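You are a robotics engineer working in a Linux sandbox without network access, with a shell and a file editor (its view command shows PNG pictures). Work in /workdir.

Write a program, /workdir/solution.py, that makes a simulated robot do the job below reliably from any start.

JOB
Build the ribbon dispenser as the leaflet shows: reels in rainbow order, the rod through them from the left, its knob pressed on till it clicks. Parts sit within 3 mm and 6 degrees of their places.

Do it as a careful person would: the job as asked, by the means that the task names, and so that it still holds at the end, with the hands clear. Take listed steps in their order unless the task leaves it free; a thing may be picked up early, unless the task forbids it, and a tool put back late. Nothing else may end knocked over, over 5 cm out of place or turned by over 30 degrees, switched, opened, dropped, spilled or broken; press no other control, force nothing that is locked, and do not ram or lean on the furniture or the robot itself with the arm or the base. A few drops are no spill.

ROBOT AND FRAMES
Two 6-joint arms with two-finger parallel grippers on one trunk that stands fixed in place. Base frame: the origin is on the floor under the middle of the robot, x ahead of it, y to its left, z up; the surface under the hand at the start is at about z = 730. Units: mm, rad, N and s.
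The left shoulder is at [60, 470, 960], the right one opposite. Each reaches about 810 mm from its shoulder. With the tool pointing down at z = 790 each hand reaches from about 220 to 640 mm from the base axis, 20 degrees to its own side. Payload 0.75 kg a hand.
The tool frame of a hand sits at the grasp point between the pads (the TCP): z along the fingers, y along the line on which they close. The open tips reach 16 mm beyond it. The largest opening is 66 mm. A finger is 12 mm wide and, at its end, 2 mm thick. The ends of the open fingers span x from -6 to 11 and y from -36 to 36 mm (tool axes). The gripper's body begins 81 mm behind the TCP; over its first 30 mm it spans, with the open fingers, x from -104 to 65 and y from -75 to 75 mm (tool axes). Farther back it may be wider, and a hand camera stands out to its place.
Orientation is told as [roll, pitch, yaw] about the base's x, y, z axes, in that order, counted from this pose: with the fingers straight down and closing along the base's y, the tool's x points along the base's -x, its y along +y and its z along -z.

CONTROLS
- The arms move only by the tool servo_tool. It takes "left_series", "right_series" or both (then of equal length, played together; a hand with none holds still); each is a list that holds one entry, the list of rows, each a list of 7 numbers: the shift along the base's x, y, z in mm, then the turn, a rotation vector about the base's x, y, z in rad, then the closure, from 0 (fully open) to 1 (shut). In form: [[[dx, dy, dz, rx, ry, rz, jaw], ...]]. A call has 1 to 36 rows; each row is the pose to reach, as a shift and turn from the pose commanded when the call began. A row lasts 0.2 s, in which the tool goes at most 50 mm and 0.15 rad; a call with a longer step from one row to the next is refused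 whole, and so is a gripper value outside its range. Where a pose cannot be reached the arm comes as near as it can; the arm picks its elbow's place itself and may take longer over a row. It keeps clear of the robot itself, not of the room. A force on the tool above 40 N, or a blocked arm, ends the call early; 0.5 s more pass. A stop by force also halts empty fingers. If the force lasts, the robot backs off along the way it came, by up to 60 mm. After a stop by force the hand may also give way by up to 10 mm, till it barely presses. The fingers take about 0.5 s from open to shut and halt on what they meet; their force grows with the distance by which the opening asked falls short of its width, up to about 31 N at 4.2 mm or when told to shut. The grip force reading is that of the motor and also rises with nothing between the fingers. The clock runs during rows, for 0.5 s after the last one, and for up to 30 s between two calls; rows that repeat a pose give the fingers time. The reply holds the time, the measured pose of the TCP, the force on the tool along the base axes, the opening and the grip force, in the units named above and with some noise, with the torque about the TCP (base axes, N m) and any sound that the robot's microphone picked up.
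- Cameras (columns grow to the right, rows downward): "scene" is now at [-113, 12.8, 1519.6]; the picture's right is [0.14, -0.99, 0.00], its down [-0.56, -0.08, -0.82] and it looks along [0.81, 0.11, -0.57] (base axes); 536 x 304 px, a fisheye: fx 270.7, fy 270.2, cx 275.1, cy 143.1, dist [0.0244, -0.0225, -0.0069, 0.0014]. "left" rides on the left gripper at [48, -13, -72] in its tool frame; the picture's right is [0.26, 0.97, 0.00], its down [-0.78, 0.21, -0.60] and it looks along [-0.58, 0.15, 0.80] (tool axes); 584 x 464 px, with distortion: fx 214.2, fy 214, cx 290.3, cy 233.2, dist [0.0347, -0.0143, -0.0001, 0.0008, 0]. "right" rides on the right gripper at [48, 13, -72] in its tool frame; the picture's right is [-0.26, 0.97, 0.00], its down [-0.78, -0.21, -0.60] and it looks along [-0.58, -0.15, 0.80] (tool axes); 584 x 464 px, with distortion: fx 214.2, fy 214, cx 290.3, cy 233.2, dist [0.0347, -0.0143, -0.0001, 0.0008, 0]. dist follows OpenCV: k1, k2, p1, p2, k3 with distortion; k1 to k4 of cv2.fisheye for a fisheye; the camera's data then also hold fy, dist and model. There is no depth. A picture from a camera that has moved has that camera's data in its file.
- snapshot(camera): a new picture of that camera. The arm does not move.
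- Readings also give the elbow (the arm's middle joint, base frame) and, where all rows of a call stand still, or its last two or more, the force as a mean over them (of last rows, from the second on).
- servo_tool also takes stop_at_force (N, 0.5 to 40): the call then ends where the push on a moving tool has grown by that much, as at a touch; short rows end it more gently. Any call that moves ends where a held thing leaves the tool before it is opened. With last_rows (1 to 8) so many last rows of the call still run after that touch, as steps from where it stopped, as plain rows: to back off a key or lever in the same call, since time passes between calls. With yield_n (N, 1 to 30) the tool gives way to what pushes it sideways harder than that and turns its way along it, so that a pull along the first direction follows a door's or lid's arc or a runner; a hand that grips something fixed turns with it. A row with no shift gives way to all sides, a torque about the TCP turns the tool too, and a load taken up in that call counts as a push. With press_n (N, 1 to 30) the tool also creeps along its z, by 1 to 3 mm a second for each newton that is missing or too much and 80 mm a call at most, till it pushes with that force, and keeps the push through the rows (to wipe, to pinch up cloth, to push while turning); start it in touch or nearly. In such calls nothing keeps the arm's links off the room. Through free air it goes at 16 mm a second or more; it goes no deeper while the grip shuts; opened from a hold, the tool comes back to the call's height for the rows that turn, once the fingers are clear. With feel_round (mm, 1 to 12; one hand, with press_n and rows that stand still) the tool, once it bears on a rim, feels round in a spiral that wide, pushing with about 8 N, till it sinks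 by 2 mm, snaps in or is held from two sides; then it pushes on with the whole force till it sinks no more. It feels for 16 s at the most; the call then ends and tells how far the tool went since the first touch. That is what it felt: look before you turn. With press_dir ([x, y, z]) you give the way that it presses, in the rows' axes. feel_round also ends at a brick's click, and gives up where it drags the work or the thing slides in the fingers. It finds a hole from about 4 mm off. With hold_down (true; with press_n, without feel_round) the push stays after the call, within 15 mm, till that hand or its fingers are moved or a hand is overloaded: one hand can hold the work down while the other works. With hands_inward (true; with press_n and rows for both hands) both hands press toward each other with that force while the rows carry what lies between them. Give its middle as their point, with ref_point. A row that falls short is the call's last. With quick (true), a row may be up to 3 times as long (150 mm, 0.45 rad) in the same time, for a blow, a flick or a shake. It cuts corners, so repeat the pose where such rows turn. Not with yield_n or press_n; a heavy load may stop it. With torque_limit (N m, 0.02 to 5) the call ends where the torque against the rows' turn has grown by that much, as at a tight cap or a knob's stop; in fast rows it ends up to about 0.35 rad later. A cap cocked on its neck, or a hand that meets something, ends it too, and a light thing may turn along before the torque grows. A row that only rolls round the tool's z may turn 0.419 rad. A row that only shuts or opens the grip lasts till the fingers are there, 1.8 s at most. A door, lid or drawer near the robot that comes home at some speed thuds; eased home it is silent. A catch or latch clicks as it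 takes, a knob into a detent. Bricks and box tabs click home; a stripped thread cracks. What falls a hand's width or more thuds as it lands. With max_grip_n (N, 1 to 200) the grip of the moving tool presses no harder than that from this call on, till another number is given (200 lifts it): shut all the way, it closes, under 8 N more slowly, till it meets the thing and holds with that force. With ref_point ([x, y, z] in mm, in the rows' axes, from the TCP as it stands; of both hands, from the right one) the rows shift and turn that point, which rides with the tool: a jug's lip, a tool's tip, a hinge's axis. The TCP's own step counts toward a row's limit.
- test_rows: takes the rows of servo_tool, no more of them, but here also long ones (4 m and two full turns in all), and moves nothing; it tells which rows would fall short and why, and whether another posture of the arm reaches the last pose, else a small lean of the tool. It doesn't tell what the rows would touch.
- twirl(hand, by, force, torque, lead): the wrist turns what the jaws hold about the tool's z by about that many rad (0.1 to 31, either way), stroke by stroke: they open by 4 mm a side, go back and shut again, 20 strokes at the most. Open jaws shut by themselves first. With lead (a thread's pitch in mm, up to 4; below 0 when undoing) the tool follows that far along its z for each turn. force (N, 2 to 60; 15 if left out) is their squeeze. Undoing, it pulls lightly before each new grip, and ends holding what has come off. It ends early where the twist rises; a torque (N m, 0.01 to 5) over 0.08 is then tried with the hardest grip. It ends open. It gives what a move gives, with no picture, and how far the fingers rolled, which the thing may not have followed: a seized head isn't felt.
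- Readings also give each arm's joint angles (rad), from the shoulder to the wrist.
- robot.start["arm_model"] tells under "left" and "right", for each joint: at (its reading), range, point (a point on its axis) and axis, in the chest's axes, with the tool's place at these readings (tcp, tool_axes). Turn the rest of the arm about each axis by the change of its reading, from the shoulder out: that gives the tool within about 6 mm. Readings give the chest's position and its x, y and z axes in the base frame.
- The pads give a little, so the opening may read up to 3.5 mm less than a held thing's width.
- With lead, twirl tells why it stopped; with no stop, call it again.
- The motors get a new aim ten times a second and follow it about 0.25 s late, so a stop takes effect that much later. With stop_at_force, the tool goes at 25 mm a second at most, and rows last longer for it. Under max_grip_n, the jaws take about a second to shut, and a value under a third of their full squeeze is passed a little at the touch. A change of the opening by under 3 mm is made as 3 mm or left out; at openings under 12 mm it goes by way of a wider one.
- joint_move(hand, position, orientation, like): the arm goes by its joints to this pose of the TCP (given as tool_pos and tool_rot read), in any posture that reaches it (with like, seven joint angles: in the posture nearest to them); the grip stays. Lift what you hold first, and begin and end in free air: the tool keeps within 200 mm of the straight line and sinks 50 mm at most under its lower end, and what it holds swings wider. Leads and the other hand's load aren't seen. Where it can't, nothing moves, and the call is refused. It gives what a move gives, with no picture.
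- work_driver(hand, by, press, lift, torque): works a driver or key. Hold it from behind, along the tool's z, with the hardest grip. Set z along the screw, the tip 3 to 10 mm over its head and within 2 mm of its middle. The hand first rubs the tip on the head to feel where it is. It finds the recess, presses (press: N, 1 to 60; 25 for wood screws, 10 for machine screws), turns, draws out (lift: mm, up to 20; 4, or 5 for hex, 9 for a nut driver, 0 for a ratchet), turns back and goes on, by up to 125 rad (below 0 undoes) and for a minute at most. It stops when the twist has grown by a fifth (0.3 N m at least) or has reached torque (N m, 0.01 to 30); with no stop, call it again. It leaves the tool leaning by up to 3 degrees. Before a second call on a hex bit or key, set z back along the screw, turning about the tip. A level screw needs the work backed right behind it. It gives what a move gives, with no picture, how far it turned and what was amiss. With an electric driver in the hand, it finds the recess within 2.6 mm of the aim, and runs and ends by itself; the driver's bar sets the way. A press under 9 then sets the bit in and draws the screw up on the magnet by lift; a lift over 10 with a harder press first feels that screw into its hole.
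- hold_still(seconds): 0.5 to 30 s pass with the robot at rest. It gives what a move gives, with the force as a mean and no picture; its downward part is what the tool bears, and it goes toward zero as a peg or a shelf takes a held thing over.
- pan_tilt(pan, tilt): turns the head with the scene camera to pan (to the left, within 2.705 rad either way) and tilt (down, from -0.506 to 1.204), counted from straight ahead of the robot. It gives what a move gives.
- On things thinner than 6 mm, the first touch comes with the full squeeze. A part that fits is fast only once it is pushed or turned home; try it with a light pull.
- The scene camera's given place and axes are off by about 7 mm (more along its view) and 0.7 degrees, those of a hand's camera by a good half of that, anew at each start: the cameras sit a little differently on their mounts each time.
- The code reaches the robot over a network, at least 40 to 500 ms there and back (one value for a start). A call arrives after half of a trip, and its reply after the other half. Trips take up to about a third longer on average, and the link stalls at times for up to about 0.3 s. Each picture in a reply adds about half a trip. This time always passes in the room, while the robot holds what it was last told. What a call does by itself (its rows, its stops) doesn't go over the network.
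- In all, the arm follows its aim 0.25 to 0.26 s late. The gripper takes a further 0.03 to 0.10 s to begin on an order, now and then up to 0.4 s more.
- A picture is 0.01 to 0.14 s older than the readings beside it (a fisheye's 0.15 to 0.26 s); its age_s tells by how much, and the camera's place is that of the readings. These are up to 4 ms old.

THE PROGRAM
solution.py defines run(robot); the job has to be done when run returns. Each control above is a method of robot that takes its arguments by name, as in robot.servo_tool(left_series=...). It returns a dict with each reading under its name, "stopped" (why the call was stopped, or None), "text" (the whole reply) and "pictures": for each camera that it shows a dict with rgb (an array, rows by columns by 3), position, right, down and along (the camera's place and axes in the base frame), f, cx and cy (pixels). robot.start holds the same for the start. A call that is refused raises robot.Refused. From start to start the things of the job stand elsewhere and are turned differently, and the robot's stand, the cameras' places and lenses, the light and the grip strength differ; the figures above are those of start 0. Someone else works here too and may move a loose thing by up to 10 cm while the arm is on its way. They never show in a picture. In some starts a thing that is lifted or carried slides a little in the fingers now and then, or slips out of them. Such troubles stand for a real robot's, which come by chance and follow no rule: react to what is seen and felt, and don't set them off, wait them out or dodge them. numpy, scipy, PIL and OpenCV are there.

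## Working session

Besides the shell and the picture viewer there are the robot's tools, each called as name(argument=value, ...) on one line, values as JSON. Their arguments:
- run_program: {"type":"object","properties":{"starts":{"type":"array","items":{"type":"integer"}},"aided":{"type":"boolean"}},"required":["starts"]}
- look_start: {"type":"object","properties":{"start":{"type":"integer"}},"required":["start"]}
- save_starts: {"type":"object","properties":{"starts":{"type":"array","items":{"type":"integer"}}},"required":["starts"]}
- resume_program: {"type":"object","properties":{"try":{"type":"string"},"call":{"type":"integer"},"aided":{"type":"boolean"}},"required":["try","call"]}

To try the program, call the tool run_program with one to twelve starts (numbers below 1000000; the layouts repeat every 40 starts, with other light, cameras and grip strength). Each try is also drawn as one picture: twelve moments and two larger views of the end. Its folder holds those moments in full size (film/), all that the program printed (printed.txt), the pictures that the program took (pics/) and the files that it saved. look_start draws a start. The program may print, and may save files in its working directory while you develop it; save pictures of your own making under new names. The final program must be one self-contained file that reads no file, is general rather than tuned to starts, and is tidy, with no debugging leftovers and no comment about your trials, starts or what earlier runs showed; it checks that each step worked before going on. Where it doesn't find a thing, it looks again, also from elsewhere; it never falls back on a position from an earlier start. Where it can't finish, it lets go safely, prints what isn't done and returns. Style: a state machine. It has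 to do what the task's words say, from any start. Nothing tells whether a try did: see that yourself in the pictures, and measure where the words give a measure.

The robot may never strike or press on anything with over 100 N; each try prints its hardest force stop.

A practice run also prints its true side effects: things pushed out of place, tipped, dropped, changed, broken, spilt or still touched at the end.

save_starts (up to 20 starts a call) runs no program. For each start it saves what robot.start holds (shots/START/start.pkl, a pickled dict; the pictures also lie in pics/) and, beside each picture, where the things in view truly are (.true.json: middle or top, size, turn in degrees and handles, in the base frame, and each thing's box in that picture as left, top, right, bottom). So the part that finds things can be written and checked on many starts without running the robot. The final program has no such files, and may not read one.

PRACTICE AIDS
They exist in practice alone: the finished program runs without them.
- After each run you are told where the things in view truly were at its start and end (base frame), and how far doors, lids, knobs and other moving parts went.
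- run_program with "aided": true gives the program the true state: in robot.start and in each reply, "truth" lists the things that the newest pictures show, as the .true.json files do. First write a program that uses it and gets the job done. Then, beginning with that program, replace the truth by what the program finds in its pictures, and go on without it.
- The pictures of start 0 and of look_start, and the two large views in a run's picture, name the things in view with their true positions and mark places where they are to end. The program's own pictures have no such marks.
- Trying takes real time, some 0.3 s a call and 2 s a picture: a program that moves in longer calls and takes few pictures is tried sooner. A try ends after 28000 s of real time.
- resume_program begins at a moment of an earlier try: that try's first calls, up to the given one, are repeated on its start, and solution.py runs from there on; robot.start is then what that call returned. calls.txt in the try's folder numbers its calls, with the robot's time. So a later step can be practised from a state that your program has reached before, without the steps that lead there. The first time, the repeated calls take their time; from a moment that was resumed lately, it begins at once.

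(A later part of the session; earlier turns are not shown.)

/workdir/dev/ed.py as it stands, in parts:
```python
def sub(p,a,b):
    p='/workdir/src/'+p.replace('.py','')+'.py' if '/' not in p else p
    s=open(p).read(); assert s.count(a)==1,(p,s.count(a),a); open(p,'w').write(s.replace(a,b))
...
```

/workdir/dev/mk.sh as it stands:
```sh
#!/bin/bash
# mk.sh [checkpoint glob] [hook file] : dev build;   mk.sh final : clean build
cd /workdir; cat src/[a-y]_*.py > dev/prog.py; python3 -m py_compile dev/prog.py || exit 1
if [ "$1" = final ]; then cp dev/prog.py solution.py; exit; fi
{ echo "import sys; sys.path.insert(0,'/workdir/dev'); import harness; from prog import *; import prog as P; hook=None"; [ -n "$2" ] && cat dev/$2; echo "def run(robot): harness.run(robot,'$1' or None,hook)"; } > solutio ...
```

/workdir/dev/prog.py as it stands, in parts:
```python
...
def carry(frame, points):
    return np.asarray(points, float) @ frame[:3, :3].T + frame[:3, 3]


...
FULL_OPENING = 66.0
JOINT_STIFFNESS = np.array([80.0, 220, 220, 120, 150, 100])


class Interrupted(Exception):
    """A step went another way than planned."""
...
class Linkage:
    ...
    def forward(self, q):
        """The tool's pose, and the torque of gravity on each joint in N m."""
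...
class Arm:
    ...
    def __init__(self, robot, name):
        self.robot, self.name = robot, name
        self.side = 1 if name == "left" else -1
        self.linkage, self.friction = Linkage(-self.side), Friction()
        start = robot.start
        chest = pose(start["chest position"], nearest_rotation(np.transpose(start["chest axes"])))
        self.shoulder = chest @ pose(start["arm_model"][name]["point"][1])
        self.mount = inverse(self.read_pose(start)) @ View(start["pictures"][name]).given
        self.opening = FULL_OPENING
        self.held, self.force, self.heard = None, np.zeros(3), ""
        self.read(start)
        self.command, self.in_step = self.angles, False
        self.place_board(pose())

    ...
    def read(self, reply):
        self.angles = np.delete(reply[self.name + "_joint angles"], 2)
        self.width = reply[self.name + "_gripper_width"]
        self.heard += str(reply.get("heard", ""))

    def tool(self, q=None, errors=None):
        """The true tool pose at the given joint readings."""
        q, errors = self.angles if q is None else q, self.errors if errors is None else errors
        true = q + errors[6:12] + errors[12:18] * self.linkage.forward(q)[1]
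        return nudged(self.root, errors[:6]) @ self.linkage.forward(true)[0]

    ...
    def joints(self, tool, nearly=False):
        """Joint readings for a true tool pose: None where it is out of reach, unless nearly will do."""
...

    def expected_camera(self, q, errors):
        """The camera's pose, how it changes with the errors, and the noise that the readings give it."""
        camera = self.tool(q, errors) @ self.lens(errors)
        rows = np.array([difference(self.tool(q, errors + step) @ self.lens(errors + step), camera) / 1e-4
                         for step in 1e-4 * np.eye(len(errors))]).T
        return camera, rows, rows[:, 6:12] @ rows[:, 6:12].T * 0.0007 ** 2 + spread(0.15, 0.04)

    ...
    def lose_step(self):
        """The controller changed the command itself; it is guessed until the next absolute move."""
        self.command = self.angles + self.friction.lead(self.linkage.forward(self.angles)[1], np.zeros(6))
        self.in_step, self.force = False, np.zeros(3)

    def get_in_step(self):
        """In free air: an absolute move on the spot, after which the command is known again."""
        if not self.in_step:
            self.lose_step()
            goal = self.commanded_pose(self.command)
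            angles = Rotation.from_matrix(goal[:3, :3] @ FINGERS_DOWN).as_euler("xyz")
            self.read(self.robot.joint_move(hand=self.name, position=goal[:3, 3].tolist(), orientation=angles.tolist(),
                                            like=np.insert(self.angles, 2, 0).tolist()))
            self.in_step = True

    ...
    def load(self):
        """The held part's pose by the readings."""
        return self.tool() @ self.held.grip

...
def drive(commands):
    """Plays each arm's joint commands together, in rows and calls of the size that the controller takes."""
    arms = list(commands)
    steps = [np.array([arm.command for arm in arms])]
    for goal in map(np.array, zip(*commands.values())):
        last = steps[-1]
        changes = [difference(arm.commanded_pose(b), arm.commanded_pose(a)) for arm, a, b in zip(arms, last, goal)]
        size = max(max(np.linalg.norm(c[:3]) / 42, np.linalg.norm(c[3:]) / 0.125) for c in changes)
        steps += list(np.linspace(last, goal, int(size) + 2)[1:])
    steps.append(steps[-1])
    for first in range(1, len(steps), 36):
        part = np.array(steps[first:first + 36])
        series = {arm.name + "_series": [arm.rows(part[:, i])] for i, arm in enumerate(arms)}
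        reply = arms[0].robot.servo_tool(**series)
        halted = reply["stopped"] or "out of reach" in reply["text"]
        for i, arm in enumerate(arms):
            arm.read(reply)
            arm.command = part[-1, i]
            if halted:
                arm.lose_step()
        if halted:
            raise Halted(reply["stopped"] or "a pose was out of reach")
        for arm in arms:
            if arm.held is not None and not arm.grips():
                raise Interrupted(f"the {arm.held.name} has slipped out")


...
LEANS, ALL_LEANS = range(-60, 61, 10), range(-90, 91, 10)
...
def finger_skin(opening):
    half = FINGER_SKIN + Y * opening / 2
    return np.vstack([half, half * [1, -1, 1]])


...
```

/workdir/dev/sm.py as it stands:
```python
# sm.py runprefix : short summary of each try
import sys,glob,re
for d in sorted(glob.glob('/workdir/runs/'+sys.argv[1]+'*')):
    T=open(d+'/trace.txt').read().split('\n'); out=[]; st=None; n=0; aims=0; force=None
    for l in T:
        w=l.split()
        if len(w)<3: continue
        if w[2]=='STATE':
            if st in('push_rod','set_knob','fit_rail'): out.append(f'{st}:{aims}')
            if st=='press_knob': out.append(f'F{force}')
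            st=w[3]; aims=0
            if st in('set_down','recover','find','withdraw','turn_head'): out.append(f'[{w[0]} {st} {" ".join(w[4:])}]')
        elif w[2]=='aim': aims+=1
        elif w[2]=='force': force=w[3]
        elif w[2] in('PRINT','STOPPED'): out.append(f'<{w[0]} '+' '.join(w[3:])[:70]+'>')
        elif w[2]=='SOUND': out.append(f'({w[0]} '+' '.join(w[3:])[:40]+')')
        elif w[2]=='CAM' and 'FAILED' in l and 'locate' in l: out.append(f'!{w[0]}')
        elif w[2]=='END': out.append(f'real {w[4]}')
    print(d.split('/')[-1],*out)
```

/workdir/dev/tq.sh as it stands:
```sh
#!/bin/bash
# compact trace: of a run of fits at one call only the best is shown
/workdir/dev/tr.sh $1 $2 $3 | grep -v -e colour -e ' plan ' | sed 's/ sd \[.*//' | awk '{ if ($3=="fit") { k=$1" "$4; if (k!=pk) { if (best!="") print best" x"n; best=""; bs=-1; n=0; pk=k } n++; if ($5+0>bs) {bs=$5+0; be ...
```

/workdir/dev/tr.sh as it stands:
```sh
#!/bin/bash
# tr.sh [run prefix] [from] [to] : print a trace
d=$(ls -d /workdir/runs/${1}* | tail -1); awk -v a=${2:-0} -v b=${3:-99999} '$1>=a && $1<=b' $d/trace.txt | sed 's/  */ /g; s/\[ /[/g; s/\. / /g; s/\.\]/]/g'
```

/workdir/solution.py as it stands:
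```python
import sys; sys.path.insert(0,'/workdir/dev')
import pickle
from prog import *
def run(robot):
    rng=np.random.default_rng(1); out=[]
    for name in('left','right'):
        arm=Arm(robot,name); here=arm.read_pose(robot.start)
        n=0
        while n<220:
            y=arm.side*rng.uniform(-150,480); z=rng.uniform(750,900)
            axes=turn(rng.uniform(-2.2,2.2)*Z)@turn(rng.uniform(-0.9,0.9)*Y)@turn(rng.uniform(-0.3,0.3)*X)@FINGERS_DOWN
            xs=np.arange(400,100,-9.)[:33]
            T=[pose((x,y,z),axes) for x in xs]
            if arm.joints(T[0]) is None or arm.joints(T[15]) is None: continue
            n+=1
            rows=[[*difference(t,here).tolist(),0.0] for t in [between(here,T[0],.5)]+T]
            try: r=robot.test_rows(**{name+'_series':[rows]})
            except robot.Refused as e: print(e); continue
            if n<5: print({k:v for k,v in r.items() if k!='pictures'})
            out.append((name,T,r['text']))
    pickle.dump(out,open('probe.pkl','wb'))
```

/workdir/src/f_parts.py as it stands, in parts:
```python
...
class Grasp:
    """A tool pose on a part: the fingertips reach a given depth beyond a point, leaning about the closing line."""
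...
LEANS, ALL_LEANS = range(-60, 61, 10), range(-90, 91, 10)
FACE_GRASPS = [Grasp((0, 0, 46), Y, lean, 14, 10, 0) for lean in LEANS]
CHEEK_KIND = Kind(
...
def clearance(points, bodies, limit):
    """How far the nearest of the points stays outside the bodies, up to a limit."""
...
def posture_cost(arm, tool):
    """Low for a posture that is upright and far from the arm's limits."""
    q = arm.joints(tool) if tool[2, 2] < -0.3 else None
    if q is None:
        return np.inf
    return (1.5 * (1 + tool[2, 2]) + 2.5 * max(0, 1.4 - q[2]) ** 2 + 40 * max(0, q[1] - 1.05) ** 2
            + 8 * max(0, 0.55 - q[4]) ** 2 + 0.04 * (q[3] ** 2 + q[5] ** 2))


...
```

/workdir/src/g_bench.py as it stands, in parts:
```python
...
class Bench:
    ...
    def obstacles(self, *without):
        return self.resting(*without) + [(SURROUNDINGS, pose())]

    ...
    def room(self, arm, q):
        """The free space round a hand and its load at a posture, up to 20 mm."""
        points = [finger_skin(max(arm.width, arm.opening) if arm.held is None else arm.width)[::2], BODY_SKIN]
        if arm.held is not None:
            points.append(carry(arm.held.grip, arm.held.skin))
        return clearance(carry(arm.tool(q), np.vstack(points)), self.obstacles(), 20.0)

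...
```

View /workdir/v/out.png

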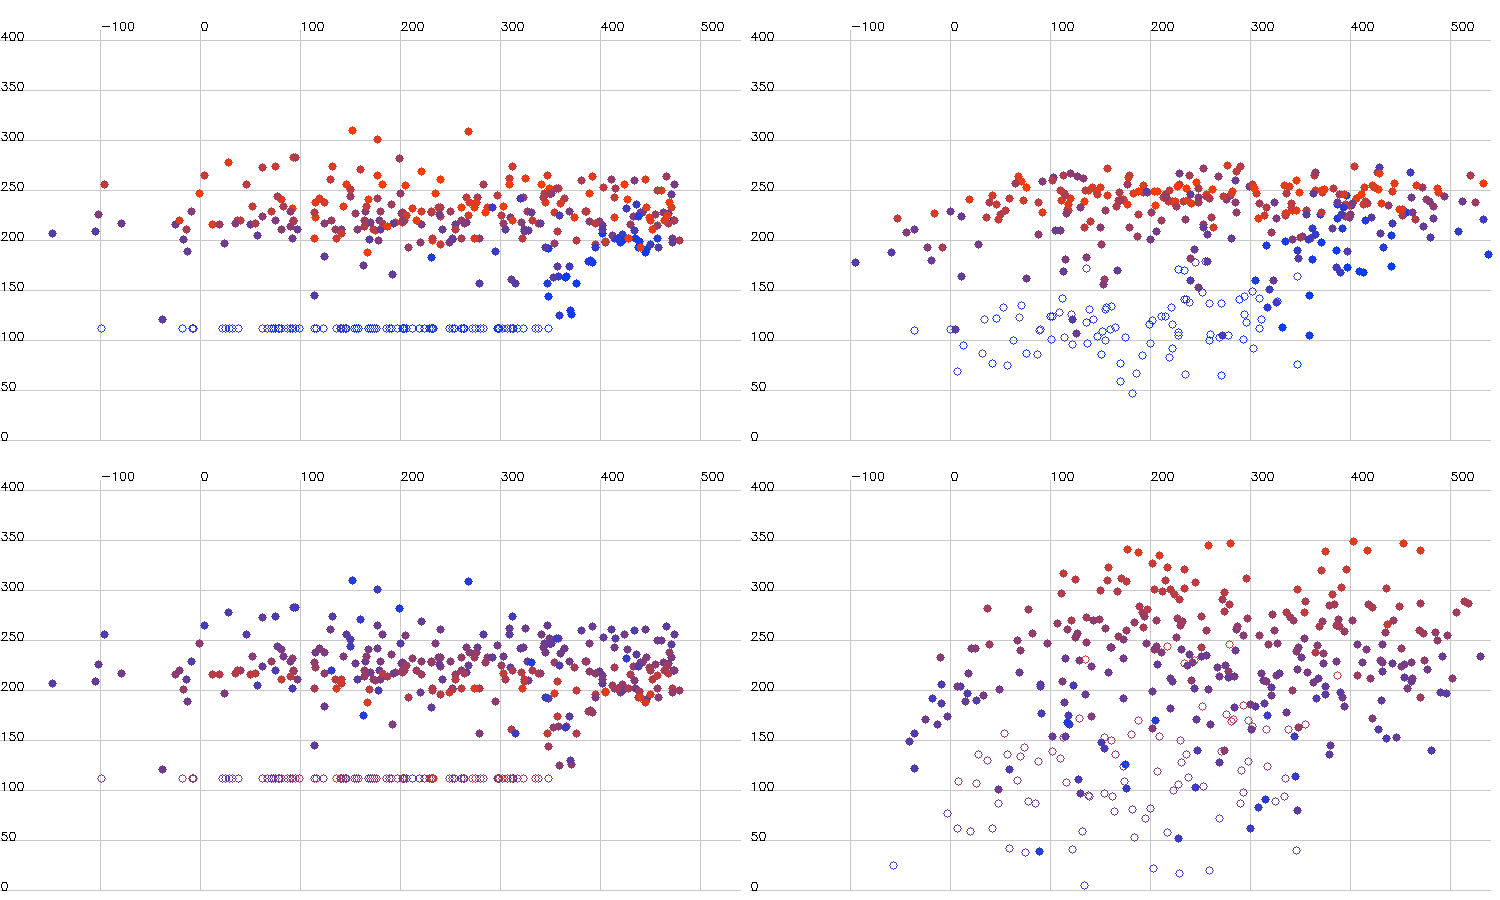

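```bash
cd /workdir/dev; export OMP_NUM_THREADS=1 OPENBLAS_NUM_THREADS=1; cat > t48.py <<'E'
import sys,pickle,numpy as np
sys.path.insert(0,'/workdir/dev')
import prog as P
from scipy.optimize import least_squares
np.set_printoptions(precision=0,suppress=True,linewidth=160)
B=pickle.load(open('bound.pkl','rb'))
T=np.array([t for _,t in B]); S=np.array([1 if n=='left' else -1 for n,_ in B])
def sd(w,xc,zc):
    a,b=w[...,0]-xc,w[...,2]-zc
    return np.hypot(np.maximum(a,0),np.maximum(b,0))+np.minimum(np.maximum(a,b),0)
def post(w,S,cx,r): return np.hypot(w[...,0]-cx,w[...,1]-470*S[:,None])-r
skin=np.vstack([P.BODY_SKIN,P.finger_skin(66)])
W=np.einsum('nij,kj->nki',T[:,:3,:3],skin)+T[:,None,:3,3]
f=lambda p:np.minimum(sd(W,p[0],p[1]).min(1)-p[2],post(W,S,60,p[3]).min(1))
r=least_squares(f,[150,820,30,60],loss='soft_l1',f_scale=3); print('skin',r.x,np.percentile(f(r.x),[0,5,25,50,75,95,100]))
def dist(p,n,T=T,S=S):
    c=p[:3*n].reshape(n,3); r=p[3*n:4*n]; xc,zc,pr=p[4*n:]
    loc=c[None]*np.c_[np.ones(len(S)),S,np.ones(len(S))][:,None]
    w=np.einsum('nij,nkj->nki',T[:,:3,:3],loc)+T[:,None,:3,3]
    return (np.minimum(sd(w,xc,zc),post(w,S,60,pr))-r).min(1)
rng=np.random.default_rng(0)
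for n in(2,3,4,5,6):
    best=None
    for it in range(40):
        p=np.r_[(rng.normal(size=(n,3))*[30,30,50]+[0,0,-70]).ravel(),np.full(n,60.),150,800,50]
        r=least_squares(lambda p:dist(p,n),p,loss='soft_l1',f_scale=3,max_nfev=60)
        if best is None or r.cost<best.cost: best=r
    print(n,np.c_[best.x[:3*n].reshape(n,3),best.x[3*n:4*n]],best.x[4*n:],np.percentile(dist(best.x,n),[0,5,25,50,75,95,100]))
E
python3 t48.py
```

```text
skin [ 919. 1563. -740.   66.] [-62. -28.  -3.   0.   3.  15.  44.]
2 [[-16.   3. -19.  49.]
 [-10.  -1. -76.  70.]] [178. 825.  81.] [-27. -14.  -5.   0.   5.  13.  23.]
3 [[  0.  30. -62.  43.]
 [-16.   0. -28.  57.]
 [ -2. -13. -95.  65.]] [176. 824.  78.] [-26. -13.  -4.   0.   4.  12.  26.]
4 [[  1.  34. -58.  46.]
 [  1. -27. -13.  33.]
 [-18.   8. -13.  53.]
 [ -3. -12. -94.  73.]] [169. 821.  70.] [-29. -13.  -3.  -0.   4.  12.  23.]
5 [[  -3.   27.   -3.   32.]
 [   6.  -36.   -1.   23.]
 [   2.   32.  -56.   48.]
 [ -42.  112. -196.  -41.]
 [  -5.  -12.  -79.   72.]] [167. 819.  84.] [-34. -11.  -3.  -0.   3.  12.  28.]
6 [[   4.  -34.    4.  -27.]
 [  -6.   -4. -114.   20.]
 [ -20.   10.   -3.    0.]
 [ -12.   -1.  -72.   25.]
 [  13.   66.  -74.  -24.]
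 [  20.  -56. -113.   -8.]] [214. 861. 107.] [-30. -12.  -3.   0.   3.   9.  22.]
```

```bash
cd /workdir/dev; export OMP_NUM_THREADS=1 OPENBLAS_NUM_THREADS=1; python3 - <<'E'
import pickle,glob
for run,lo,hi in (('035_start13',48,60),('035_start14',73,80),('035_start34',200,206)):
  L=pickle.load(open(f'/workdir/runs/{run}/log.pkl','rb'))
  for n,name,k,r in L:
    if lo<=n<=hi and name!='snapshot':
        rows=[len(v[0]) for a,v in k.items() if a.endswith('series')]
        print(run[-2:],n,name,rows,r['left_tool_pos'],r['stopped'],{a:b for a,b in r.items() if a!='text' and 'reach' in a+str(b)})
E
cat ../runs/035_start13/printed.txt | sort | uniq -c
```

```text
13 48 servo_tool [4] [234.0, -107.8, 785.4] None {}
13 49 servo_tool [2] [235.9, -108.1, 785.5] None {}
13 50 servo_tool [2] [236.5, -108.4, 787.2] None {}
13 52 servo_tool [5] [236.5, -108.3, 783.3] None {'left hand out of reach, approached as far as the arm can': "row 4 (row 4: the arm would meet the robot's body; short by 5.0 mm and 0.0 rad)"}
13 53 servo_tool [5] [236.5, -108.3, 783.3] None {}
13 54 servo_tool [7] [233.1, -106.5, 796.6] None {}
13 56 joint_move [] [233.2, -106.4, 796.3] None {}
13 57 servo_tool [3] [234.9, -107.4, 803.5] None {}
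13 59 servo_tool [4] [236.1, -108.3, 785.0] None {}
14 73 servo_tool [23] [165.0, -77.8, 855.7] None {'left hand out of reach, approached as far as the arm can': "row 22 (row 22: the arm would meet the robot's body; short by 15.0 mm and 0.0 rad)"}
14 74 servo_tool [5] [165.0, -77.8, 855.3] None {}
14 75 joint_move [] [165.1, -77.6, 855.5] None {}
14 76 servo_tool [5] [164.5, -77.8, 855.2] None {'left hand out of reach, approached as far as the arm can': "row 2 (row 2: the arm would meet the robot's body; short by 10.0 mm and 0.017 rad)"}
14 77 servo_tool [5] [164.5, -77.9, 855.2] None {}
14 78 joint_move [] [164.6, -77.0, 855.9] None {}
14 79 servo_tool [9] [253.9, -30.1, 839.7] None {}
34 200 servo_tool [3] [520.4, 215.3, 846.0] None {}
34 202 servo_tool [36] [201.1, 257.2, 806.9] None {'left hand out of reach, approached as far as the arm can': "row 34 (row 34: the arm would meet the robot's body; short by 4.0 mm and 0.017 rad)"}
34 203 servo_tool [5] [201.2, 257.2, 806.9] None {}
34 204 joint_move [] [200.9, 257.6, 806.8] None {}
34 205 servo_tool [11] [200.9, 257.6, 806.8] None {'left hand out of reach, approached as far as the arm can': "row 2 (row 2: the arm would meet the robot's body; short by 8.0 mm and 0.017 rad)"}
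34 206 servo_tool [5] [200.9, 257.6, 806.8] None {}
     18 a pose was out of reach
      1 not done: cheek, cheek, red reel, orange reel, yellow reel, green reel, blue reel, purple reel, rod, knob, tie rail
      1 the cheek has slid in the fingers
```

```bash
cd /workdir/dev; export OMP_NUM_THREADS=1 OPENBLAS_NUM_THREADS=1; rm -rf ../src_035; cp -r ../src ../src_035; cat ed.py; python3 -c "
import pickle
s=pickle.load(open('/workdir/shots/0/start.pkl','rb')); print(s['arm_model']['left']['point'][:3])
import glob
for f in sorted(glob.glob('/workdir/shots/*/start.pkl'))[:40:6]:
    s=pickle.load(open(f,'rb')); print(s['chest position'],s['arm_model']['left']['point'][1])
"; cat t30.py; cat t42.py
```

```text
def sub(p,a,b):
    p='/workdir/src/'+p.replace('.py','')+'.py' if '/' not in p else p
    s=open(p).read(); assert s.count(a)==1,(p,s.count(a),a); open(p,'w').write(s.replace(a,b))
def span(p,a,b,new):
    p='/workdir/src/'+p.replace('.py','')+'.py' if '/' not in p else p
    s=open(p).read(); i=s.index(a); j=s.index(b,i+1) if b else len(s); open(p,'w').write(s[:i]+new+s[j:])
[[60.0, 470.0, -48.0], [60.0, 470.0, 0.0], [60.0, 470.0, 0.0]]
[0.1, -0.0, 960.1] [60.0, 470.0, 0.0]
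[0.1, 0.1, 960.0] [60.0, 470.0, 0.0]
[-0.2, 0.2, 960.0] [60.0, 470.0, 0.0]
[0.2, 0.1, 960.3] [60.0, 470.0, 0.0]
[-0.3, -0.0, 960.0] [60.0, 470.0, 0.0]
[0.1, -0.2, 959.9] [60.0, 470.0, 0.0]
[-0.0, -0.1, 960.0] [60.0, 470.0, 0.0]
from lib import *
def say(*a): pass
seen=set()
def desc(job):
    t=time.time()
    try: job.prepare()
    except Interrupted as e: return 'FAIL'
    pl=job.plan; T=pl.end@pl.grasp.pose
    return '%s %s%.1f off%d lean%d/%d %.0fs'%(job.delivery.__name__[:6],pl.arm.name[0],pl.cost,pl.grasp.pose[1,3],np.degrees(np.arcsin(T[1,2])),np.degrees(np.arcsin(T[0,2])),time.time()-t)
for s in range(int(sys.argv[1]),40,2):
    O=origin(s); new=tuple(O) not in seen; seen.add(tuple(O)); job=Job(Fake(s)); b=job.bench
    for a in b.arms: a.place_board(pose(O))
    job.tasks=job.leaflet(); o=''
    r=[t for t in truth(s) if t['name']=='tie rail'][0]
    b.rail.pose=pose(np.array(r['centre'])-O,turn([0,0,np.radians(r['yaw']+90)]))
    for t in job.tasks:
        job.task,job.part=t,t.part
        if t.part is b.rail or (new and t.part in(b.rod,b.knob)):
            o+=' | '+desc(job)
            if job.delivery==job.set_down: t.part.pose=job.plan.end; o+=' > '+desc(job)
        t.part.pose=t.place
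        if new and t.part is b.rod:
            st=Station(b.rod,t.place,b.obstacles(b.rod)); o+=' back %.1f'%plan_carry(st,st,[b.left],BACKING_POSES).cost
    print(s,O[:2].astype(int),o,flush=True)
from lib import *
def desc(job):
    t=time.time()
    try: job.prepare()
    except Interrupted as e: return 'FAIL'
    pl=job.plan
    return '%s%s %s%.1f %.0fs'%(job.delivery.__name__[:4],pl.end[:2,3].astype(int) if job.delivery==job.set_down else '',pl.arm.name[0],pl.cost,time.time()-t)
for s in range(int(sys.argv[1]),40,2):
    O=origin(s); job=Job(Fake(s)); b=job.bench
    for a in b.arms: a.place_board(pose(O))
    job.tasks=job.leaflet(); o=''
    r=[t for t in truth(s) if t['name']=='tie rail'][0]
    b.rail.pose=pose(np.array(r['centre'])-O,turn([0,0,np.radians(r['yaw']+90)]))
    for t in job.tasks[:2]:
        job.task,job.part=t,t.part
        o+=' | '+desc(job)
        if job.delivery==job.set_down: t.part.pose=job.plan.end; o+=' > '+desc(job)
        t.part.pose=t.place
    print(s,O[:2].astype(int),len(b.free_places(t.part)),o,flush=True)
```

```bash
cd /workdir/dev; export OMP_NUM_THREADS=1 OPENBLAS_NUM_THREADS=1; cat > u.py <<'E'
from ed import *
sub('e_arm','''JOINT_STIFFNESS = np.array([80.0, 220, 220, 120, 150, 100])
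''','''JOINT_STIFFNESS = np.array([80.0, 220, 220, 120, 150, 100])
TRUNK_EDGE = np.array([118.0, -135.0])
HAND_BALLS = np.array([[-16.0, 0, -19, 49], [-10, 0, -76, 70], [-10, 0, -126, 70]])
''')
sub('e_arm','''        self.held, self.force, self.heard = None, np.zeros(3), ""
''','''        self.held, self.force, self.heard, self.trunk_margin = None, np.zeros(3), "", 0
''')
sub('e_arm','''    def expected_camera(self, q, errors):''','''    def trunk_room(self, q):
        """How far the hand stays off the upper front edge of the beam that carries the shoulders."""
        beyond = carry(self.linkage.forward(q)[0], HAND_BALLS[:, :3])[:, ::2] - TRUNK_EDGE
        return (np.linalg.norm(np.maximum(beyond, 0), axis=1) - HAND_BALLS[:, 3]).min() - self.trunk_margin

    def shun_trunk(self):
        """Backs off the robot's body, and keeps farther from it from now on."""
        self.trunk_margin += 8
        row = [12, 0, 4, 0, 0, 0, float(1 - self.opening / FULL_OPENING)]
        self.read(self.robot.servo_tool(**{self.name + "_series": [[row, row]]}))

    def expected_camera(self, q, errors):''')
sub('e_arm','''            self.read(self.robot.joint_move(hand=self.name, position=goal[:3, 3].tolist(), orientation=angles.tolist(),
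                                            like=np.insert(self.angles, 2, 0).tolist()))
            self.in_step = True''','''            with contextlib.suppress(self.robot.Refused):
                self.read(self.robot.joint_move(hand=self.name, position=goal[:3, 3].tolist(), orientation=angles.tolist(),
                                                like=np.insert(self.angles, 2, 0).tolist()))
                self.in_step = True''')
sub('e_arm','''            if halted:
                arm.lose_step()''','''            if "robot's body" in reply["text"] and len(arms) == 1:
                arm.shun_trunk()
            if halted:
                arm.lose_step()''')
sub('f_parts','''FACE_GRASPS = [Grasp((0, 0, 46), Y, lean, 14, 10, 0) for lean in LEANS]''','''FACE_GRASPS = [Grasp((-15, 0, 39), Y, lean, 6, 10, 0) for lean in LEANS]  # beside the bore, in which a pad can catch''')
sub('f_parts','''    """Low for a posture that is upright and far from the arm's limits."""
    q = arm.joints(tool) if tool[2, 2] < -0.3 else None
    if q is None:
        return np.inf
''','''    """Low for a posture that is upright and far from the arm's limits and the trunk."""
    q = arm.joints(tool) if tool[2, 2] < -0.3 else None
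    room = -1 if q is None else arm.trunk_room(q)
    if room < 0:
        return np.inf
''')
sub('f_parts','''0.04 * (q[3] ** 2 + q[5] ** 2))''','''0.04 * (q[3] ** 2 + q[5] ** 2) + 3 * max(0, 1 - room / 35) ** 2)''')
sub('g_bench','''        return clearance(carry(arm.tool(q), np.vstack(points)), self.obstacles(), 20.0)''','''        return clearance(carry(arm.tool(q), np.vstack(points)), self.obstacles(), min(20.0, arm.trunk_room(q)))''')
E
PYTHONPATH=. python3 u.py && ./mk.sh && (python3 t42.py 0 > o0.txt & python3 t42.py 1 > o1.txt; wait; sort -n o0.txt o1.txt)
```

```text
0 [500 -50] 20  | set_[-165   45] l0.4 1s > seat r0.2 0s | seat l0.9 0s
1 [500 -50] 19  | set_[-165   15] l0.6 1s > seat r0.2 0s | seat l0.9 0s
2 [ 500 -150] 18  | set_[-105  120] l1.3 1s > seat r0.2 0s | set_[-150  165] l0.5 1s > seat r0.6 0s
3 [ 400 -100] 22  | set_[-105   90] l0.2 1s > seat r0.1 0s | seat l0.7 0s
4 [ 400 -100] 20  | set_[-105   90] l0.2 1s > seat r0.1 0s | seat l0.7 0s
5 [500  50] 20  | seat l2.7 1s | seat l0.1 0s
6 [ 550 -100] 22  | set_[-150   75] l1.4 1s > seat r0.3 0s | set_[-150   75] l0.9 1s > seat r1.7 0s
7 [500 -50] 21  | set_[-165   45] l0.4 1s > seat r0.2 0s | seat l0.9 0s
8 [500  50] 18  | seat l2.7 1s | seat l0.1 0s
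9 [550   0] 20  | set_[-150    0] l0.6 1s > seat r0.9 0s | seat l0.8 0s
10 [550 -50] 22  | set_[-150   45] l0.9 1s > seat r0.5 0s | seat l1.6 0s
11 [450   0] 22  | set_[-105    0] l0.2 1s > seat r0.3 0s | seat l0.2 0s
12 [450   0] 20  | set_[-90   0] l0.2 1s > seat r0.3 0s | seat l0.2 0s
13 [ 400 -150] 23  | set_[-105  120] l0.4 1s > seat r0.1 0s | seat l2.2 0s
14 [450   0] 21  | set_[-165    0] l0.1 1s > seat r0.3 0s | seat l0.2 0s
15 [400  50] 20  | seat l0.9 0s | seat l0.0 0s
16 [ 500 -150] 18  | set_[-105  120] l1.3 1s > seat r0.2 0s | set_[-150  165] l0.5 1s > seat r0.6 0s
17 [ 400 -100] 21  | set_[-105  120] l0.1 1s > seat r0.2 0s | seat l0.7 0s
18 [500   0] 21  | set_[-105   30] l0.2 1s > seat r0.9 0s | seat l0.4 0s
19 [500 -50] 21  | set_[-150   45] l0.4 1s > seat r0.2 0s | seat l0.9 0s
20 [ 550 -100] 20  | set_[-150   75] l1.4 1s > seat r0.3 0s | set_[-150   75] l0.9 1s > seat r1.7 0s
21 [500 -50] 18  | set_[-150  120] l0.4 1s > seat r1.2 0s | seat l0.9 0s
22 [450   0] 18  | set_[-90 -30] l0.6 1s > seat r0.2 0s | seat l0.2 0s
23 [400   0] 21  | seat l2.5 1s | seat l0.1 0s
24 [450 -50] 20  | set_[-165    0] l0.6 1s > seat r0.1 0s | seat l0.5 0s
25 [450 -50] 19  | set_[-90  45] l0.3 1s > seat r0.2 0s | seat l0.5 0s
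26 [ 450 -100] 21  | set_[-150   90] l0.3 1s > seat r0.1 0s | seat l1.3 0s
27 [ 450 -150] 21  | set_[-105  135] l0.7 1s > seat r0.2 0s | set_[-105  135] l0.4 1s > seat r0.2 0s
28 [500   0] 19  | set_[-90 -30] l0.9 1s > seat r0.5 0s | seat l0.4 0s
29 [450   0] 21  | set_[-165   15] l0.1 1s > seat r0.4 0s | seat l0.2 0s
30 [ 550 -100] 20  | set_[-150   90] l1.2 0s > seat r0.4 0s | set_[-105   90] l1.0 1s > seat r1.7 0s
31 [500 -50] 21  | set_[-120   30] l0.6 1s > seat r0.3 0s | seat l0.9 0s
32 [ 450 -100] 23  | set_[-105   60] l0.6 1s > seat r0.1 0s | seat l1.3 0s
33 [ 550 -100] 18  | set_[-150  120] l1.2 0s > seat r0.7 0s | set_[-105  120] l0.8 1s > seat r1.9 0s
34 [450  50] 20  | seat l1.4 0s | seat l0.0 0s
35 [400   0] 21  | seat l2.6 1s | seat l0.1 0s
36 [ 400 -100] 20  | set_[-105   75] l0.2 1s > seat r0.1 0s | seat l0.7 0s
37 [ 450 -100] 21  | set_[-120   75] l0.5 1s > seat r0.1 0s | seat l1.3 0s
38 [ 550 -100] 21  | set_[-165   90] l1.2 1s > seat r0.4 0s | set_[-150  150] l0.6 1s > seat r2.0 0s
39 [ 550 -150] 21  | set_[-150  120] l2.0 0s > seat r0.2 0s | set_[-150  120] l1.1 1s > seat r0.9 0s
```

```bash
cd /workdir/dev; export OMP_NUM_THREADS=1 OPENBLAS_NUM_THREADS=1; (python3 t30.py 0 > o0.txt & python3 t30.py 1 > o1.txt; wait; sort -n o0.txt o1.txt | sed 's/ [0-9]*s\b//g; s/thread/th/; s/offer_/of/; s/fit_ra/ra/; s/set_do/SD/g')
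```

```text
0 [500 -50]  | th l0.6 off9 lean-20/14 back 0.9 | of r1.7 off-17 lean29/0 | ra r1.5 off33 lean10/0
1 [500 -50]  | th l0.6 off9 lean-20/14 back 0.9 | of r1.7 off-17 lean29/0 | ra r1.7 off33 lean10/0
2 [ 500 -150]  | th l1.6 off9 lean-20/48 back 1.6 | of r1.7 off-17 lean29/0 | ra r0.9 off30 lean0/0
3 [ 400 -100]  | th l0.6 off9 lean-20/0 back 1.0 | of r2.1 off-17 lean29/0 | ra r1.3 off30 lean0/0
4 [ 400 -100]  | th l0.6 off9 lean-20/0 back 1.0 | of r2.1 off-17 lean29/0 | ra r1.1 off30 lean0/0
5 [500  50]  | th l0.6 off9 lean-20/0 back 0.9 | of r1.8 off-17 lean29/12 | ra l1.4 off33 lean-10/0
6 [ 550 -100]  | th l1.7 off9 lean-20/28 back 1.6 | of r1.7 off-17 lean29/6 | ra r1.6 off33 lean10/0
7 [500 -50]  | ra r1.6 off33 lean10/0
8 [500  50]  | th l0.6 off9 lean-20/0 back 0.9 | of r1.8 off-17 lean29/12 | ra l1.7 off33 lean-10/0
9 [550   0]  | th l0.7 off9 lean-20/14 back 1.0 | of r1.8 off-17 lean29/12 | ra r3.9 off54 lean29/0
10 [550 -50]  | th l0.9 off9 lean-20/21 back 1.1 | of r1.8 off-17 lean29/12 | ra r2.6 off50 lean20/0
11 [450   0]  | th l0.6 off9 lean-20/0 back 0.9 | of r1.8 off-17 lean29/0 | ra r1.4 off33 lean10/0
12 [450   0]  | th l0.6 off9 lean-20/0 back 0.9 | of r1.8 off-17 lean29/0 | ra l1.4 off35 lean-20/0
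13 [ 400 -150]  | th l0.8 off9 lean-20/7 back 1.0 | of r2.1 off-17 lean29/0 | ra r1.5 off30 lean0/0
14 [450   0]  | ra r1.6 off33 lean10/0
15 [400  50]  | th l0.6 off9 lean-20/-7 back 0.9 | of r2.4 off-17 lean29/0 | ra l1.2 off30 lean0/0
16 [ 500 -150]  | ra r0.9 off30 lean0/0
17 [ 400 -100]  | ra r1.1 off30 lean0/0
18 [500   0]  | th l0.6 off9 lean-20/7 back 0.9 | of r1.8 off-17 lean29/6 | ra l2.4 off50 lean-20/0
19 [500 -50]  | ra r1.8 off33 lean10/0
20 [ 550 -100]  | ra r1.9 off35 lean20/0
21 [500 -50]  | ra r1.6 off33 lean10/0
22 [450   0]  | ra r1.5 off33 lean10/0
23 [400   0]  | th l0.6 off9 lean-20/-7 back 0.9 | of r2.3 off-17 lean29/0 | ra r1.2 off33 lean10/0
24 [450 -50]  | th l0.5 off9 lean-20/7 back 0.9 | of r1.7 off-17 lean29/0 | ra r1.2 off30 lean0/0
25 [450 -50]  | th l0.5 off9 lean-20/7 back 0.9 | of r1.7 off-17 lean29/0 | ra r1.1 off33 lean10/0
26 [ 450 -100]  | th l0.7 off9 lean-20/7 back 1.0 | of r1.7 off-17 lean29/0 | ra r1.1 off30 lean0/0
27 [ 450 -150]  | th l1.1 off9 lean-20/14 back 1.1 | of r1.7 off-17 lean29/0 | ra r0.7 off30 lean0/0
28 [500   0]  | ra r2.1 off35 lean20/0
29 [450   0]  | ra r1.5 off33 lean10/0
30 [ 550 -100]  | ra r1.8 off33 lean10/0
31 [500 -50]  | ra r1.8 off33 lean10/0
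32 [ 450 -100]  | ra r0.5 off30 lean0/0
33 [ 550 -100]  | th l1.6 off9 lean-20/28 back 1.6 | of r1.7 off-17 lean29/6 | ra r2.0 off35 lean20/0
34 [450  50]  | th l0.6 off9 lean-20/-7 back 0.9 | of r1.9 off-17 lean29/0 | ra l0.9 off33 lean-10/0
35 [400   0]  | ra l1.0 off33 lean-10/0
36 [ 400 -100]  | ra r1.7 off30 lean0/0
37 [ 450 -100]  | th l0.7 off9 lean-20/7 back 1.0 | of r1.7 off-17 lean29/0 | ra r0.7 off30 lean0/0
38 [ 550 -100]  | ra r2.5 off33 lean10/0
39 [ 550 -150]  | th l2.2 off9 lean-20/41 back 2.6 | of r1.7 off-17 lean29/6 | ra r1.5 off33 lean10/0
```

```bash
cd /workdir/dev; export OMP_NUM_THREADS=1 OPENBLAS_NUM_THREADS=1; python3 sm.py 035 | cut -c1-600 | grep -v -e start13 -e start14 -e start34
```

```text
035_start16 [42 set_down cheek] [86 set_down cheek] push_rod:18 set_knob:7 <328 stopped in row 8 (left hand): the arm was blocked (hand on something o> <329 the knob has not clicked> F16.0 [329 recover knob] [331 withdraw knob] [333 set_down knob] <346 the knob is not where it was set down> [346 recover knob] [347 find knob] [365 set_down knob] [374 find knob] set_knob:11 (422 ['heard: snap']) F16.0 fit_rail:2 <471 the dispenser is built> real 1299
035_start17 [40 set_down cheek] push_rod:21 set_knob:2 (299 ['heard: snap']) F16.0 fit_rail:4 <349 the dispenser is built> real 989
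035_start18 [40 set_down cheek] push_rod:20 set_knob:2 <295 stopped in row 8 (left hand): the arm was blocked (hand on something o> <296 stopped in row 8 (left hand): the arm was blocked (hand on something o> (296 ['heard: snap']) F16.0 <343 the rail has not gone onto both pegs> fit_rail:6 [343 recover tie rail] [344 withdraw tie rail] fit_rail:6 <373 the dispenser is built> real 1174
035_start19 [39 set_down cheek] push_rod:13 set_knob:2 (292 ['heard: snap']) F16.0 <328 stopped in row 6 (right hand): the held thing left the tool; the comma> <328 stopped in row 6 (right hand): the held thing left the tool; the comma> [328 recover tie rail] [331 find tie rail] <364 the rail has not gone onto both pegs> fit_rail:6 [364 recover tie rail] [365 withdraw tie rail] fit_rail:6 <395 the dispenser is built> real 1070
035_start20 !20 [40 set_down cheek] <42 the cheek has slid in the fingers> [42 recover cheek] [43 withdraw cheek] [45 set_down cheek] [54 find cheek] [103 set_down cheek] push_rod:16 set_knob:4 (343 ['heard: snap']) F16.0 <378 the rail has not gone onto both pegs> fit_rail:5 [378 recover tie rail] [379 withdraw tie rail] <394 the rail has not gone onto both pegs> fit_rail:6 [394 recover tie rail] [395 withdraw tie rail] <411 the rail has not gone onto both pegs> fit_rail:6 [411 recover tie rail] [412 withdraw tie rail] [414 set_down tie rail] [423 find tie rail] fit_rail:6 <467 the dispenser i
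035_start21 [39 set_down cheek] push_rod:16 set_knob:2 (298 ['heard: snap']) F16.0 fit_rail:3 <352 the dispenser is built> real 1011
035_start22 [39 set_down cheek] push_rod:18 set_knob:5 (305 ['heard: snap']) F16.0 fit_rail:3 <364 the dispenser is built> real 940
035_start25 [38 set_down cheek] push_rod:26 set_knob:4 (312 ['heard: snap']) F16.0 <355 the rail has not gone onto both pegs> fit_rail:6 [355 recover tie rail] [356 withdraw tie rail] fit_rail:2 <382 the dispenser is built> real 1018
035_start38 [41 set_down cheek] [88 set_down cheek] push_rod:35 set_knob:7 (344 ['heard: snap']) F11.0 fit_rail:6 <393 the dispenser is built> real 1128
```

```bash
cd /workdir/dev; ./tq.sh 035_start20 360 412 | grep -v -e 'fit BASE' -e STATE | cut -c1-110; 
```

```text
874 cam 1.01 0/1 [0.5 -0.1 -0 -0.1 0 -0 ] s0 0.1s
874 fit RAIL 166 0.75 [0 -0 -0.1 -0.1 0.2 -0 ] x3
874 spot tie rail True 1 [-125.9 -90.9 4.9] [-0.5 0.9 0 ]
874 fit RAIL 162 0.75 [0 0 -0 -0.1 0.1 -0 ] x1
878 move r 8 at [-142.8 -58.9 19.2] err [-0.5 0.3 -0.7 -0.1 0 0.3] F [1 2 0]
878 cam 1.02 0/1 [0 -0.2 0.4 0 0.2 0 ] s1 0.1s
878 fit RAIL 129 0.64 [-0.2 -0.1 0.1 -0.2 0.5 0 ] x1
879 jaw r 0 21.0
879 cam 0.98 0/1 [0.1 -0.2 0.6 0 0.3 0 ] s1 0.1s
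879 fit RAIL 106 0.58 [0.2 0.1 0.3 0.1 0.2 0.2] x1
882 move r 7 at [-144.1 -58.4 53.5] err [-1.4 1.1 -1 0.1 0.2 0.1] F [0 0 -3]
882 cam 1.02 0/1 [0.1 -0.1 -0.2 -0.2 -0.1 0 ] s0 0.1s
882 fit RAIL 125 0.71 [-0.1 0.1 -0 0 -0.1 -0.1] x5
894 move r 52 at [0.6 -36.2 124.6] err [1.5 0.2 2.1 0.1 -0.1 -0.2] F [1 2 1]
894 cam 1.11 0/1 [-0.3 0.1 0.1 -0 -0 0 ] s0 0.1s
894 fit RAIL 114 0.68 [-2.4 0 -6.5 -0 0.1 0.1] x5
896 move r 3 at [-1.1 -36.3 116.4] err [-0.3 0 1 -0 0.2 0 ] F [2 0 0]
896 cam 1.10 0/1 [-0.2 0.1 0.2 -0 -0.1 -0 ] s0 0.1s
896 fit RAIL 114 0.63 [-2.3 -0 -6.5 -0.2 0 0.1] x5
896 fit CHEEK 38 0.58 [-0.1 0.2 0 -0.1 -0.1 0.1] x2
898 move r 5 at [-0.2 -37.9 111.4] err [0.2 -1.2 0.3 0.2 -0.2 0.2] F [1 1 1]
898 aim short 0.5 beside 1.2 trim [-0.1 0.7 0 -0.1 0.1 0 ]
900 move r 4 at [-0.5 -34.8 112.5] err [-0 1.1 1.3 0.1 -0.2 0.1] F [1 0 1]
900 aim short 1.3 beside 1.8 trim [0 -0.4 0 -0.1 0.1 0 ]
901 move r 4 at [0 -38 109.2] err [0.4 -1 -2 -0.1 0.4 -0 ] F [-3 -2 1]
901 aim short -2.0 beside 1.4 trim [-0.2 0.4 0 0 -0.2 0 ]
903 move r 5 at [-0.8 -36.8 110 ] err [-0.1 -0.5 -1.2 -0.1 -0.1 0.1] F [0 1 1]
903 aim short -1.2 beside 0.5 trim [0 0.5 0 0.1 -0 0 ]
905 move r 5 at [-1.4 -35.5 100.5] err [-1 0.8 1.4 0.2 0.1 0.1] F [-1 -1 3]
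905 aim short 1.5 beside 1.8 trim [0.6 -0.3 0 -0.1 -0.1 0 ]
907 press r err [-0 2.7 2.2 0.7 0.1 -0.1] want [-0 -0 -3] F [-8 -3 8]
907 cam 1.08 0/1 [-0.4 0.1 0.3 -0 -0.1 -0.1] s0 0.1s
907 fit RAIL 106 0.65 [-3.1 -0 -7.8 0.1 -2.3 -0 ] x5
907 PRINT the rail has not gone onto both pegs
911 move r 6 at [-0.8 -35.4 122.7] err [0.2 0.5 0.1 0.1 -0.1 -0.1] F [4 2 -1]
911 cam 1.12 0/1 [-0.3 0.4 0.6 -0 -0.1 -0 ] s1 0.1s
911 fit RAIL 127 0.69 [-2.2 0 -6.7 -0.1 0 0 ] x5
912 move r 2 at [-1.1 -34 121.5] err [-0.3 1.9 -1 -0 -0.2 0.5] F [-7 -3 -1]
912 cam 1.09 0/1 [-0.5 0 0 -0 -0.1 -0 ] s0 0.1s
912 fit RAIL 117 0.66 [0 -0 -0 -0.2 0 0.1] x5
914 move r 2 at [-1.3 -35.4 117.6] err [-0.4 0.2 2.1 0.1 -0 0 ] F [5 2 0]
915 move r 1 at [-0.5 -35.2 116.2] err [0.4 0.4 0.7 0.2 -0.3 -0 ] F [2 0 1]
915 cam 1.09 0/1 [-0.4 0.2 -0 -0 -0 -0 ] s0 0.1s
915 fit RAIL 121 0.68 [-0 -0 0 -0.1 0 0.1] x5
915 fit CHEEK 35 0.59 [0 -0.1 0 0.1 -0 0.1] x2
918 move r 5 at [-1.5 -37.5 109.6] err [-1 -1.2 -1.6 0.2 0.2 0.1] F [2 2 0]
918 aim short -1.5 beside 1.7 trim [0.7 0.7 0 -0.1 -0.1 0 ]
919 move r 5 at [-1.4 -37.4 110.2] err [-1.6 -1.8 -1 -0.3 0.4 -0.1] F [-2 -2 2]
919 aim short -1.2 beside 1.6 trim [1.2 1.4 0 0.2 -0.3 0 ]
921 move r 5 at [1.9 -34.3 112.3] err [1.2 0.6 1.3 0.2 -0.2 -0.1] F [1 2 2]
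921 aim short 1.4 beside 3.3 trim [-0.3 0.2 0 -0 -0 0 ]
923 move r 4 at [-1.6 -36.1 111.5] err [-0.8 0 0.3 0 0.2 0.1] F [2 1 0]
923 aim short 0.3 beside 1.4 trim [0.4 0.1 0 -0 -0.1 0 ]
924 move r 4 at [-1.4 -37.1 111.1] err [-1.3 -0.9 -0.1 -0.4 0.5 0.2] F [-4 -3 1]
924 aim short -0.4 beside 1.7 trim [1.1 0.6 0 0.2 -0.3 0 ]
926 move r 5 at [-0.7 -35 99.7] err [-1.3 0.9 0.7 0.2 0 0.1] F [-4 -3 1]
926 aim short 0.8 beside 1.6 trim [1.3 -0.3 0 -0 -0.2 0 ]
928 press r err [-0.3 -0 1.8 0.6 0.1 -0 ] want [-0 -0 -3] F [-2 -2 8]
928 cam 1.09 0/1 [-0.4 -0.1 0.2 -0 -0.1 -0.1] s0 0.1s
928 fit RAIL 106 0.64 [-0.3 -0 -1.9 0.3 -2.2 -0 ] x5
928 PRINT the rail has not gone onto both pegs
932 move r 6 at [-0.1 -35.3 122.8] err [0.7 -0.2 0.7 0.3 -0 -0.3] F [-7 -4 0]
932 cam 1.12 0/1 [-0.6 -0.3 0.1 0 -0.1 -0 ] s1 0.1s
932 fit RAIL 126 0.67 [0.2 -0 0.2 -0.2 -0.1 0.1] x5
934 move r 2 at [-1 -36.3 121.9] err [-0.1 -1.6 -0.4 0 0.4 -0.2] F [-4 -2 -1]
934 cam 1.09 0/1 [-0.5 -0.2 0.2 -0 -0.1 -0 ] s0 0.1s
934 fit RAIL 118 0.63 [-1.9 0 -6.7 -0 0 0 ] x5
936 move r 2 at [-1.4 -36.8 114.8] err [-0.5 -2.3 -0.5 -0.1 0.1 0.1] F [-1 -1 1]
936 move r 1 at [-1.5 -35.5 112.8] err [-0.6 -1.1 -2.5 -0.1 0.2 -0.3] F [-3 -2 0]
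938 move r 1 at [-0.8 -34.9 115.8] err [0.1 -0.5 0.6 -0 0.1 -0 ] F [-4 -2 -1]
938 cam 1.08 0/1 [-0.4 -0.1 0.1 -0 -0.1 -0 ] s0 0.1s
938 fit RAIL 121 0.65 [-2.1 -0 -6.4 -0.1 -0.1 0 ] x5
938 fit CHEEK 33 0.53 [0.1 0 0 -0.1 0 0.1] x2
940 move r 5 at [-0.2 -35.6 111.3] err [0.2 -1.4 0.3 -0.1 0.1 0 ] F [1 0 0]
940 aim short 0.2 beside 1.4 trim [-0.1 0.8 0 0 -0 0 ]
942 move r 4 at [-2 -35.3 107.9] err [-1.6 -1.9 -3.1 -0.3 0.4 0.2] F [-6 -3 0]
942 aim short -3.3 beside 2.5 trim [1 1.5 0 0.2 -0.2 0 ]
943 move r 5 at [0.7 -32.9 111.7] err [0 -0.2 0.9 0.1 0 0.3] F [-3 -2 1]
943 aim short 0.9 beside 1.9 trim [0.5 0.7 0 0 -0.1 0 ]
945 move r 4 at [-0.7 -34.8 106.9] err [-0.9 -1.3 -4.1 -0.1 0.1 0.1] F [3 1 1]
945 aim short -4.2 beside 0.8 trim [0.8 1.1 0 0.1 -0.1 0 ]
947 move r 5 at [-0.5 -34.4 109.3] err [-0.9 -1.3 -1.7 -0.2 0.3 -0.1] F [-6 -3 -1]
947 aim short -1.8 beside 0.4 trim [0.9 1.2 0 0.1 -0.2 0 ]
948 move r 5 at [1.7 -32.2 105.9] err [1.2 1 7 0.4 -0.2 -0.2] F [-1 0 6]
948 aim short 7.2 beside 3.3 trim [0.9 1.2 0 0.1 -0.2 0 ]
950 press r err [2.3 3.1 9.1 1.1 -0.6 -0.2] want [-0 -0 -3] F [-4 -3 10]
950 cam 1.11 0/1 [-0.5 0.2 0.1 0 -0.1 -0.1] s0 0.1s
950 fit RAIL 122 0.66 [-2.2 -0.1 -5.8 0.1 1.4 0 ] x5
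950 PRINT the rail has not gone onto both pegs
```

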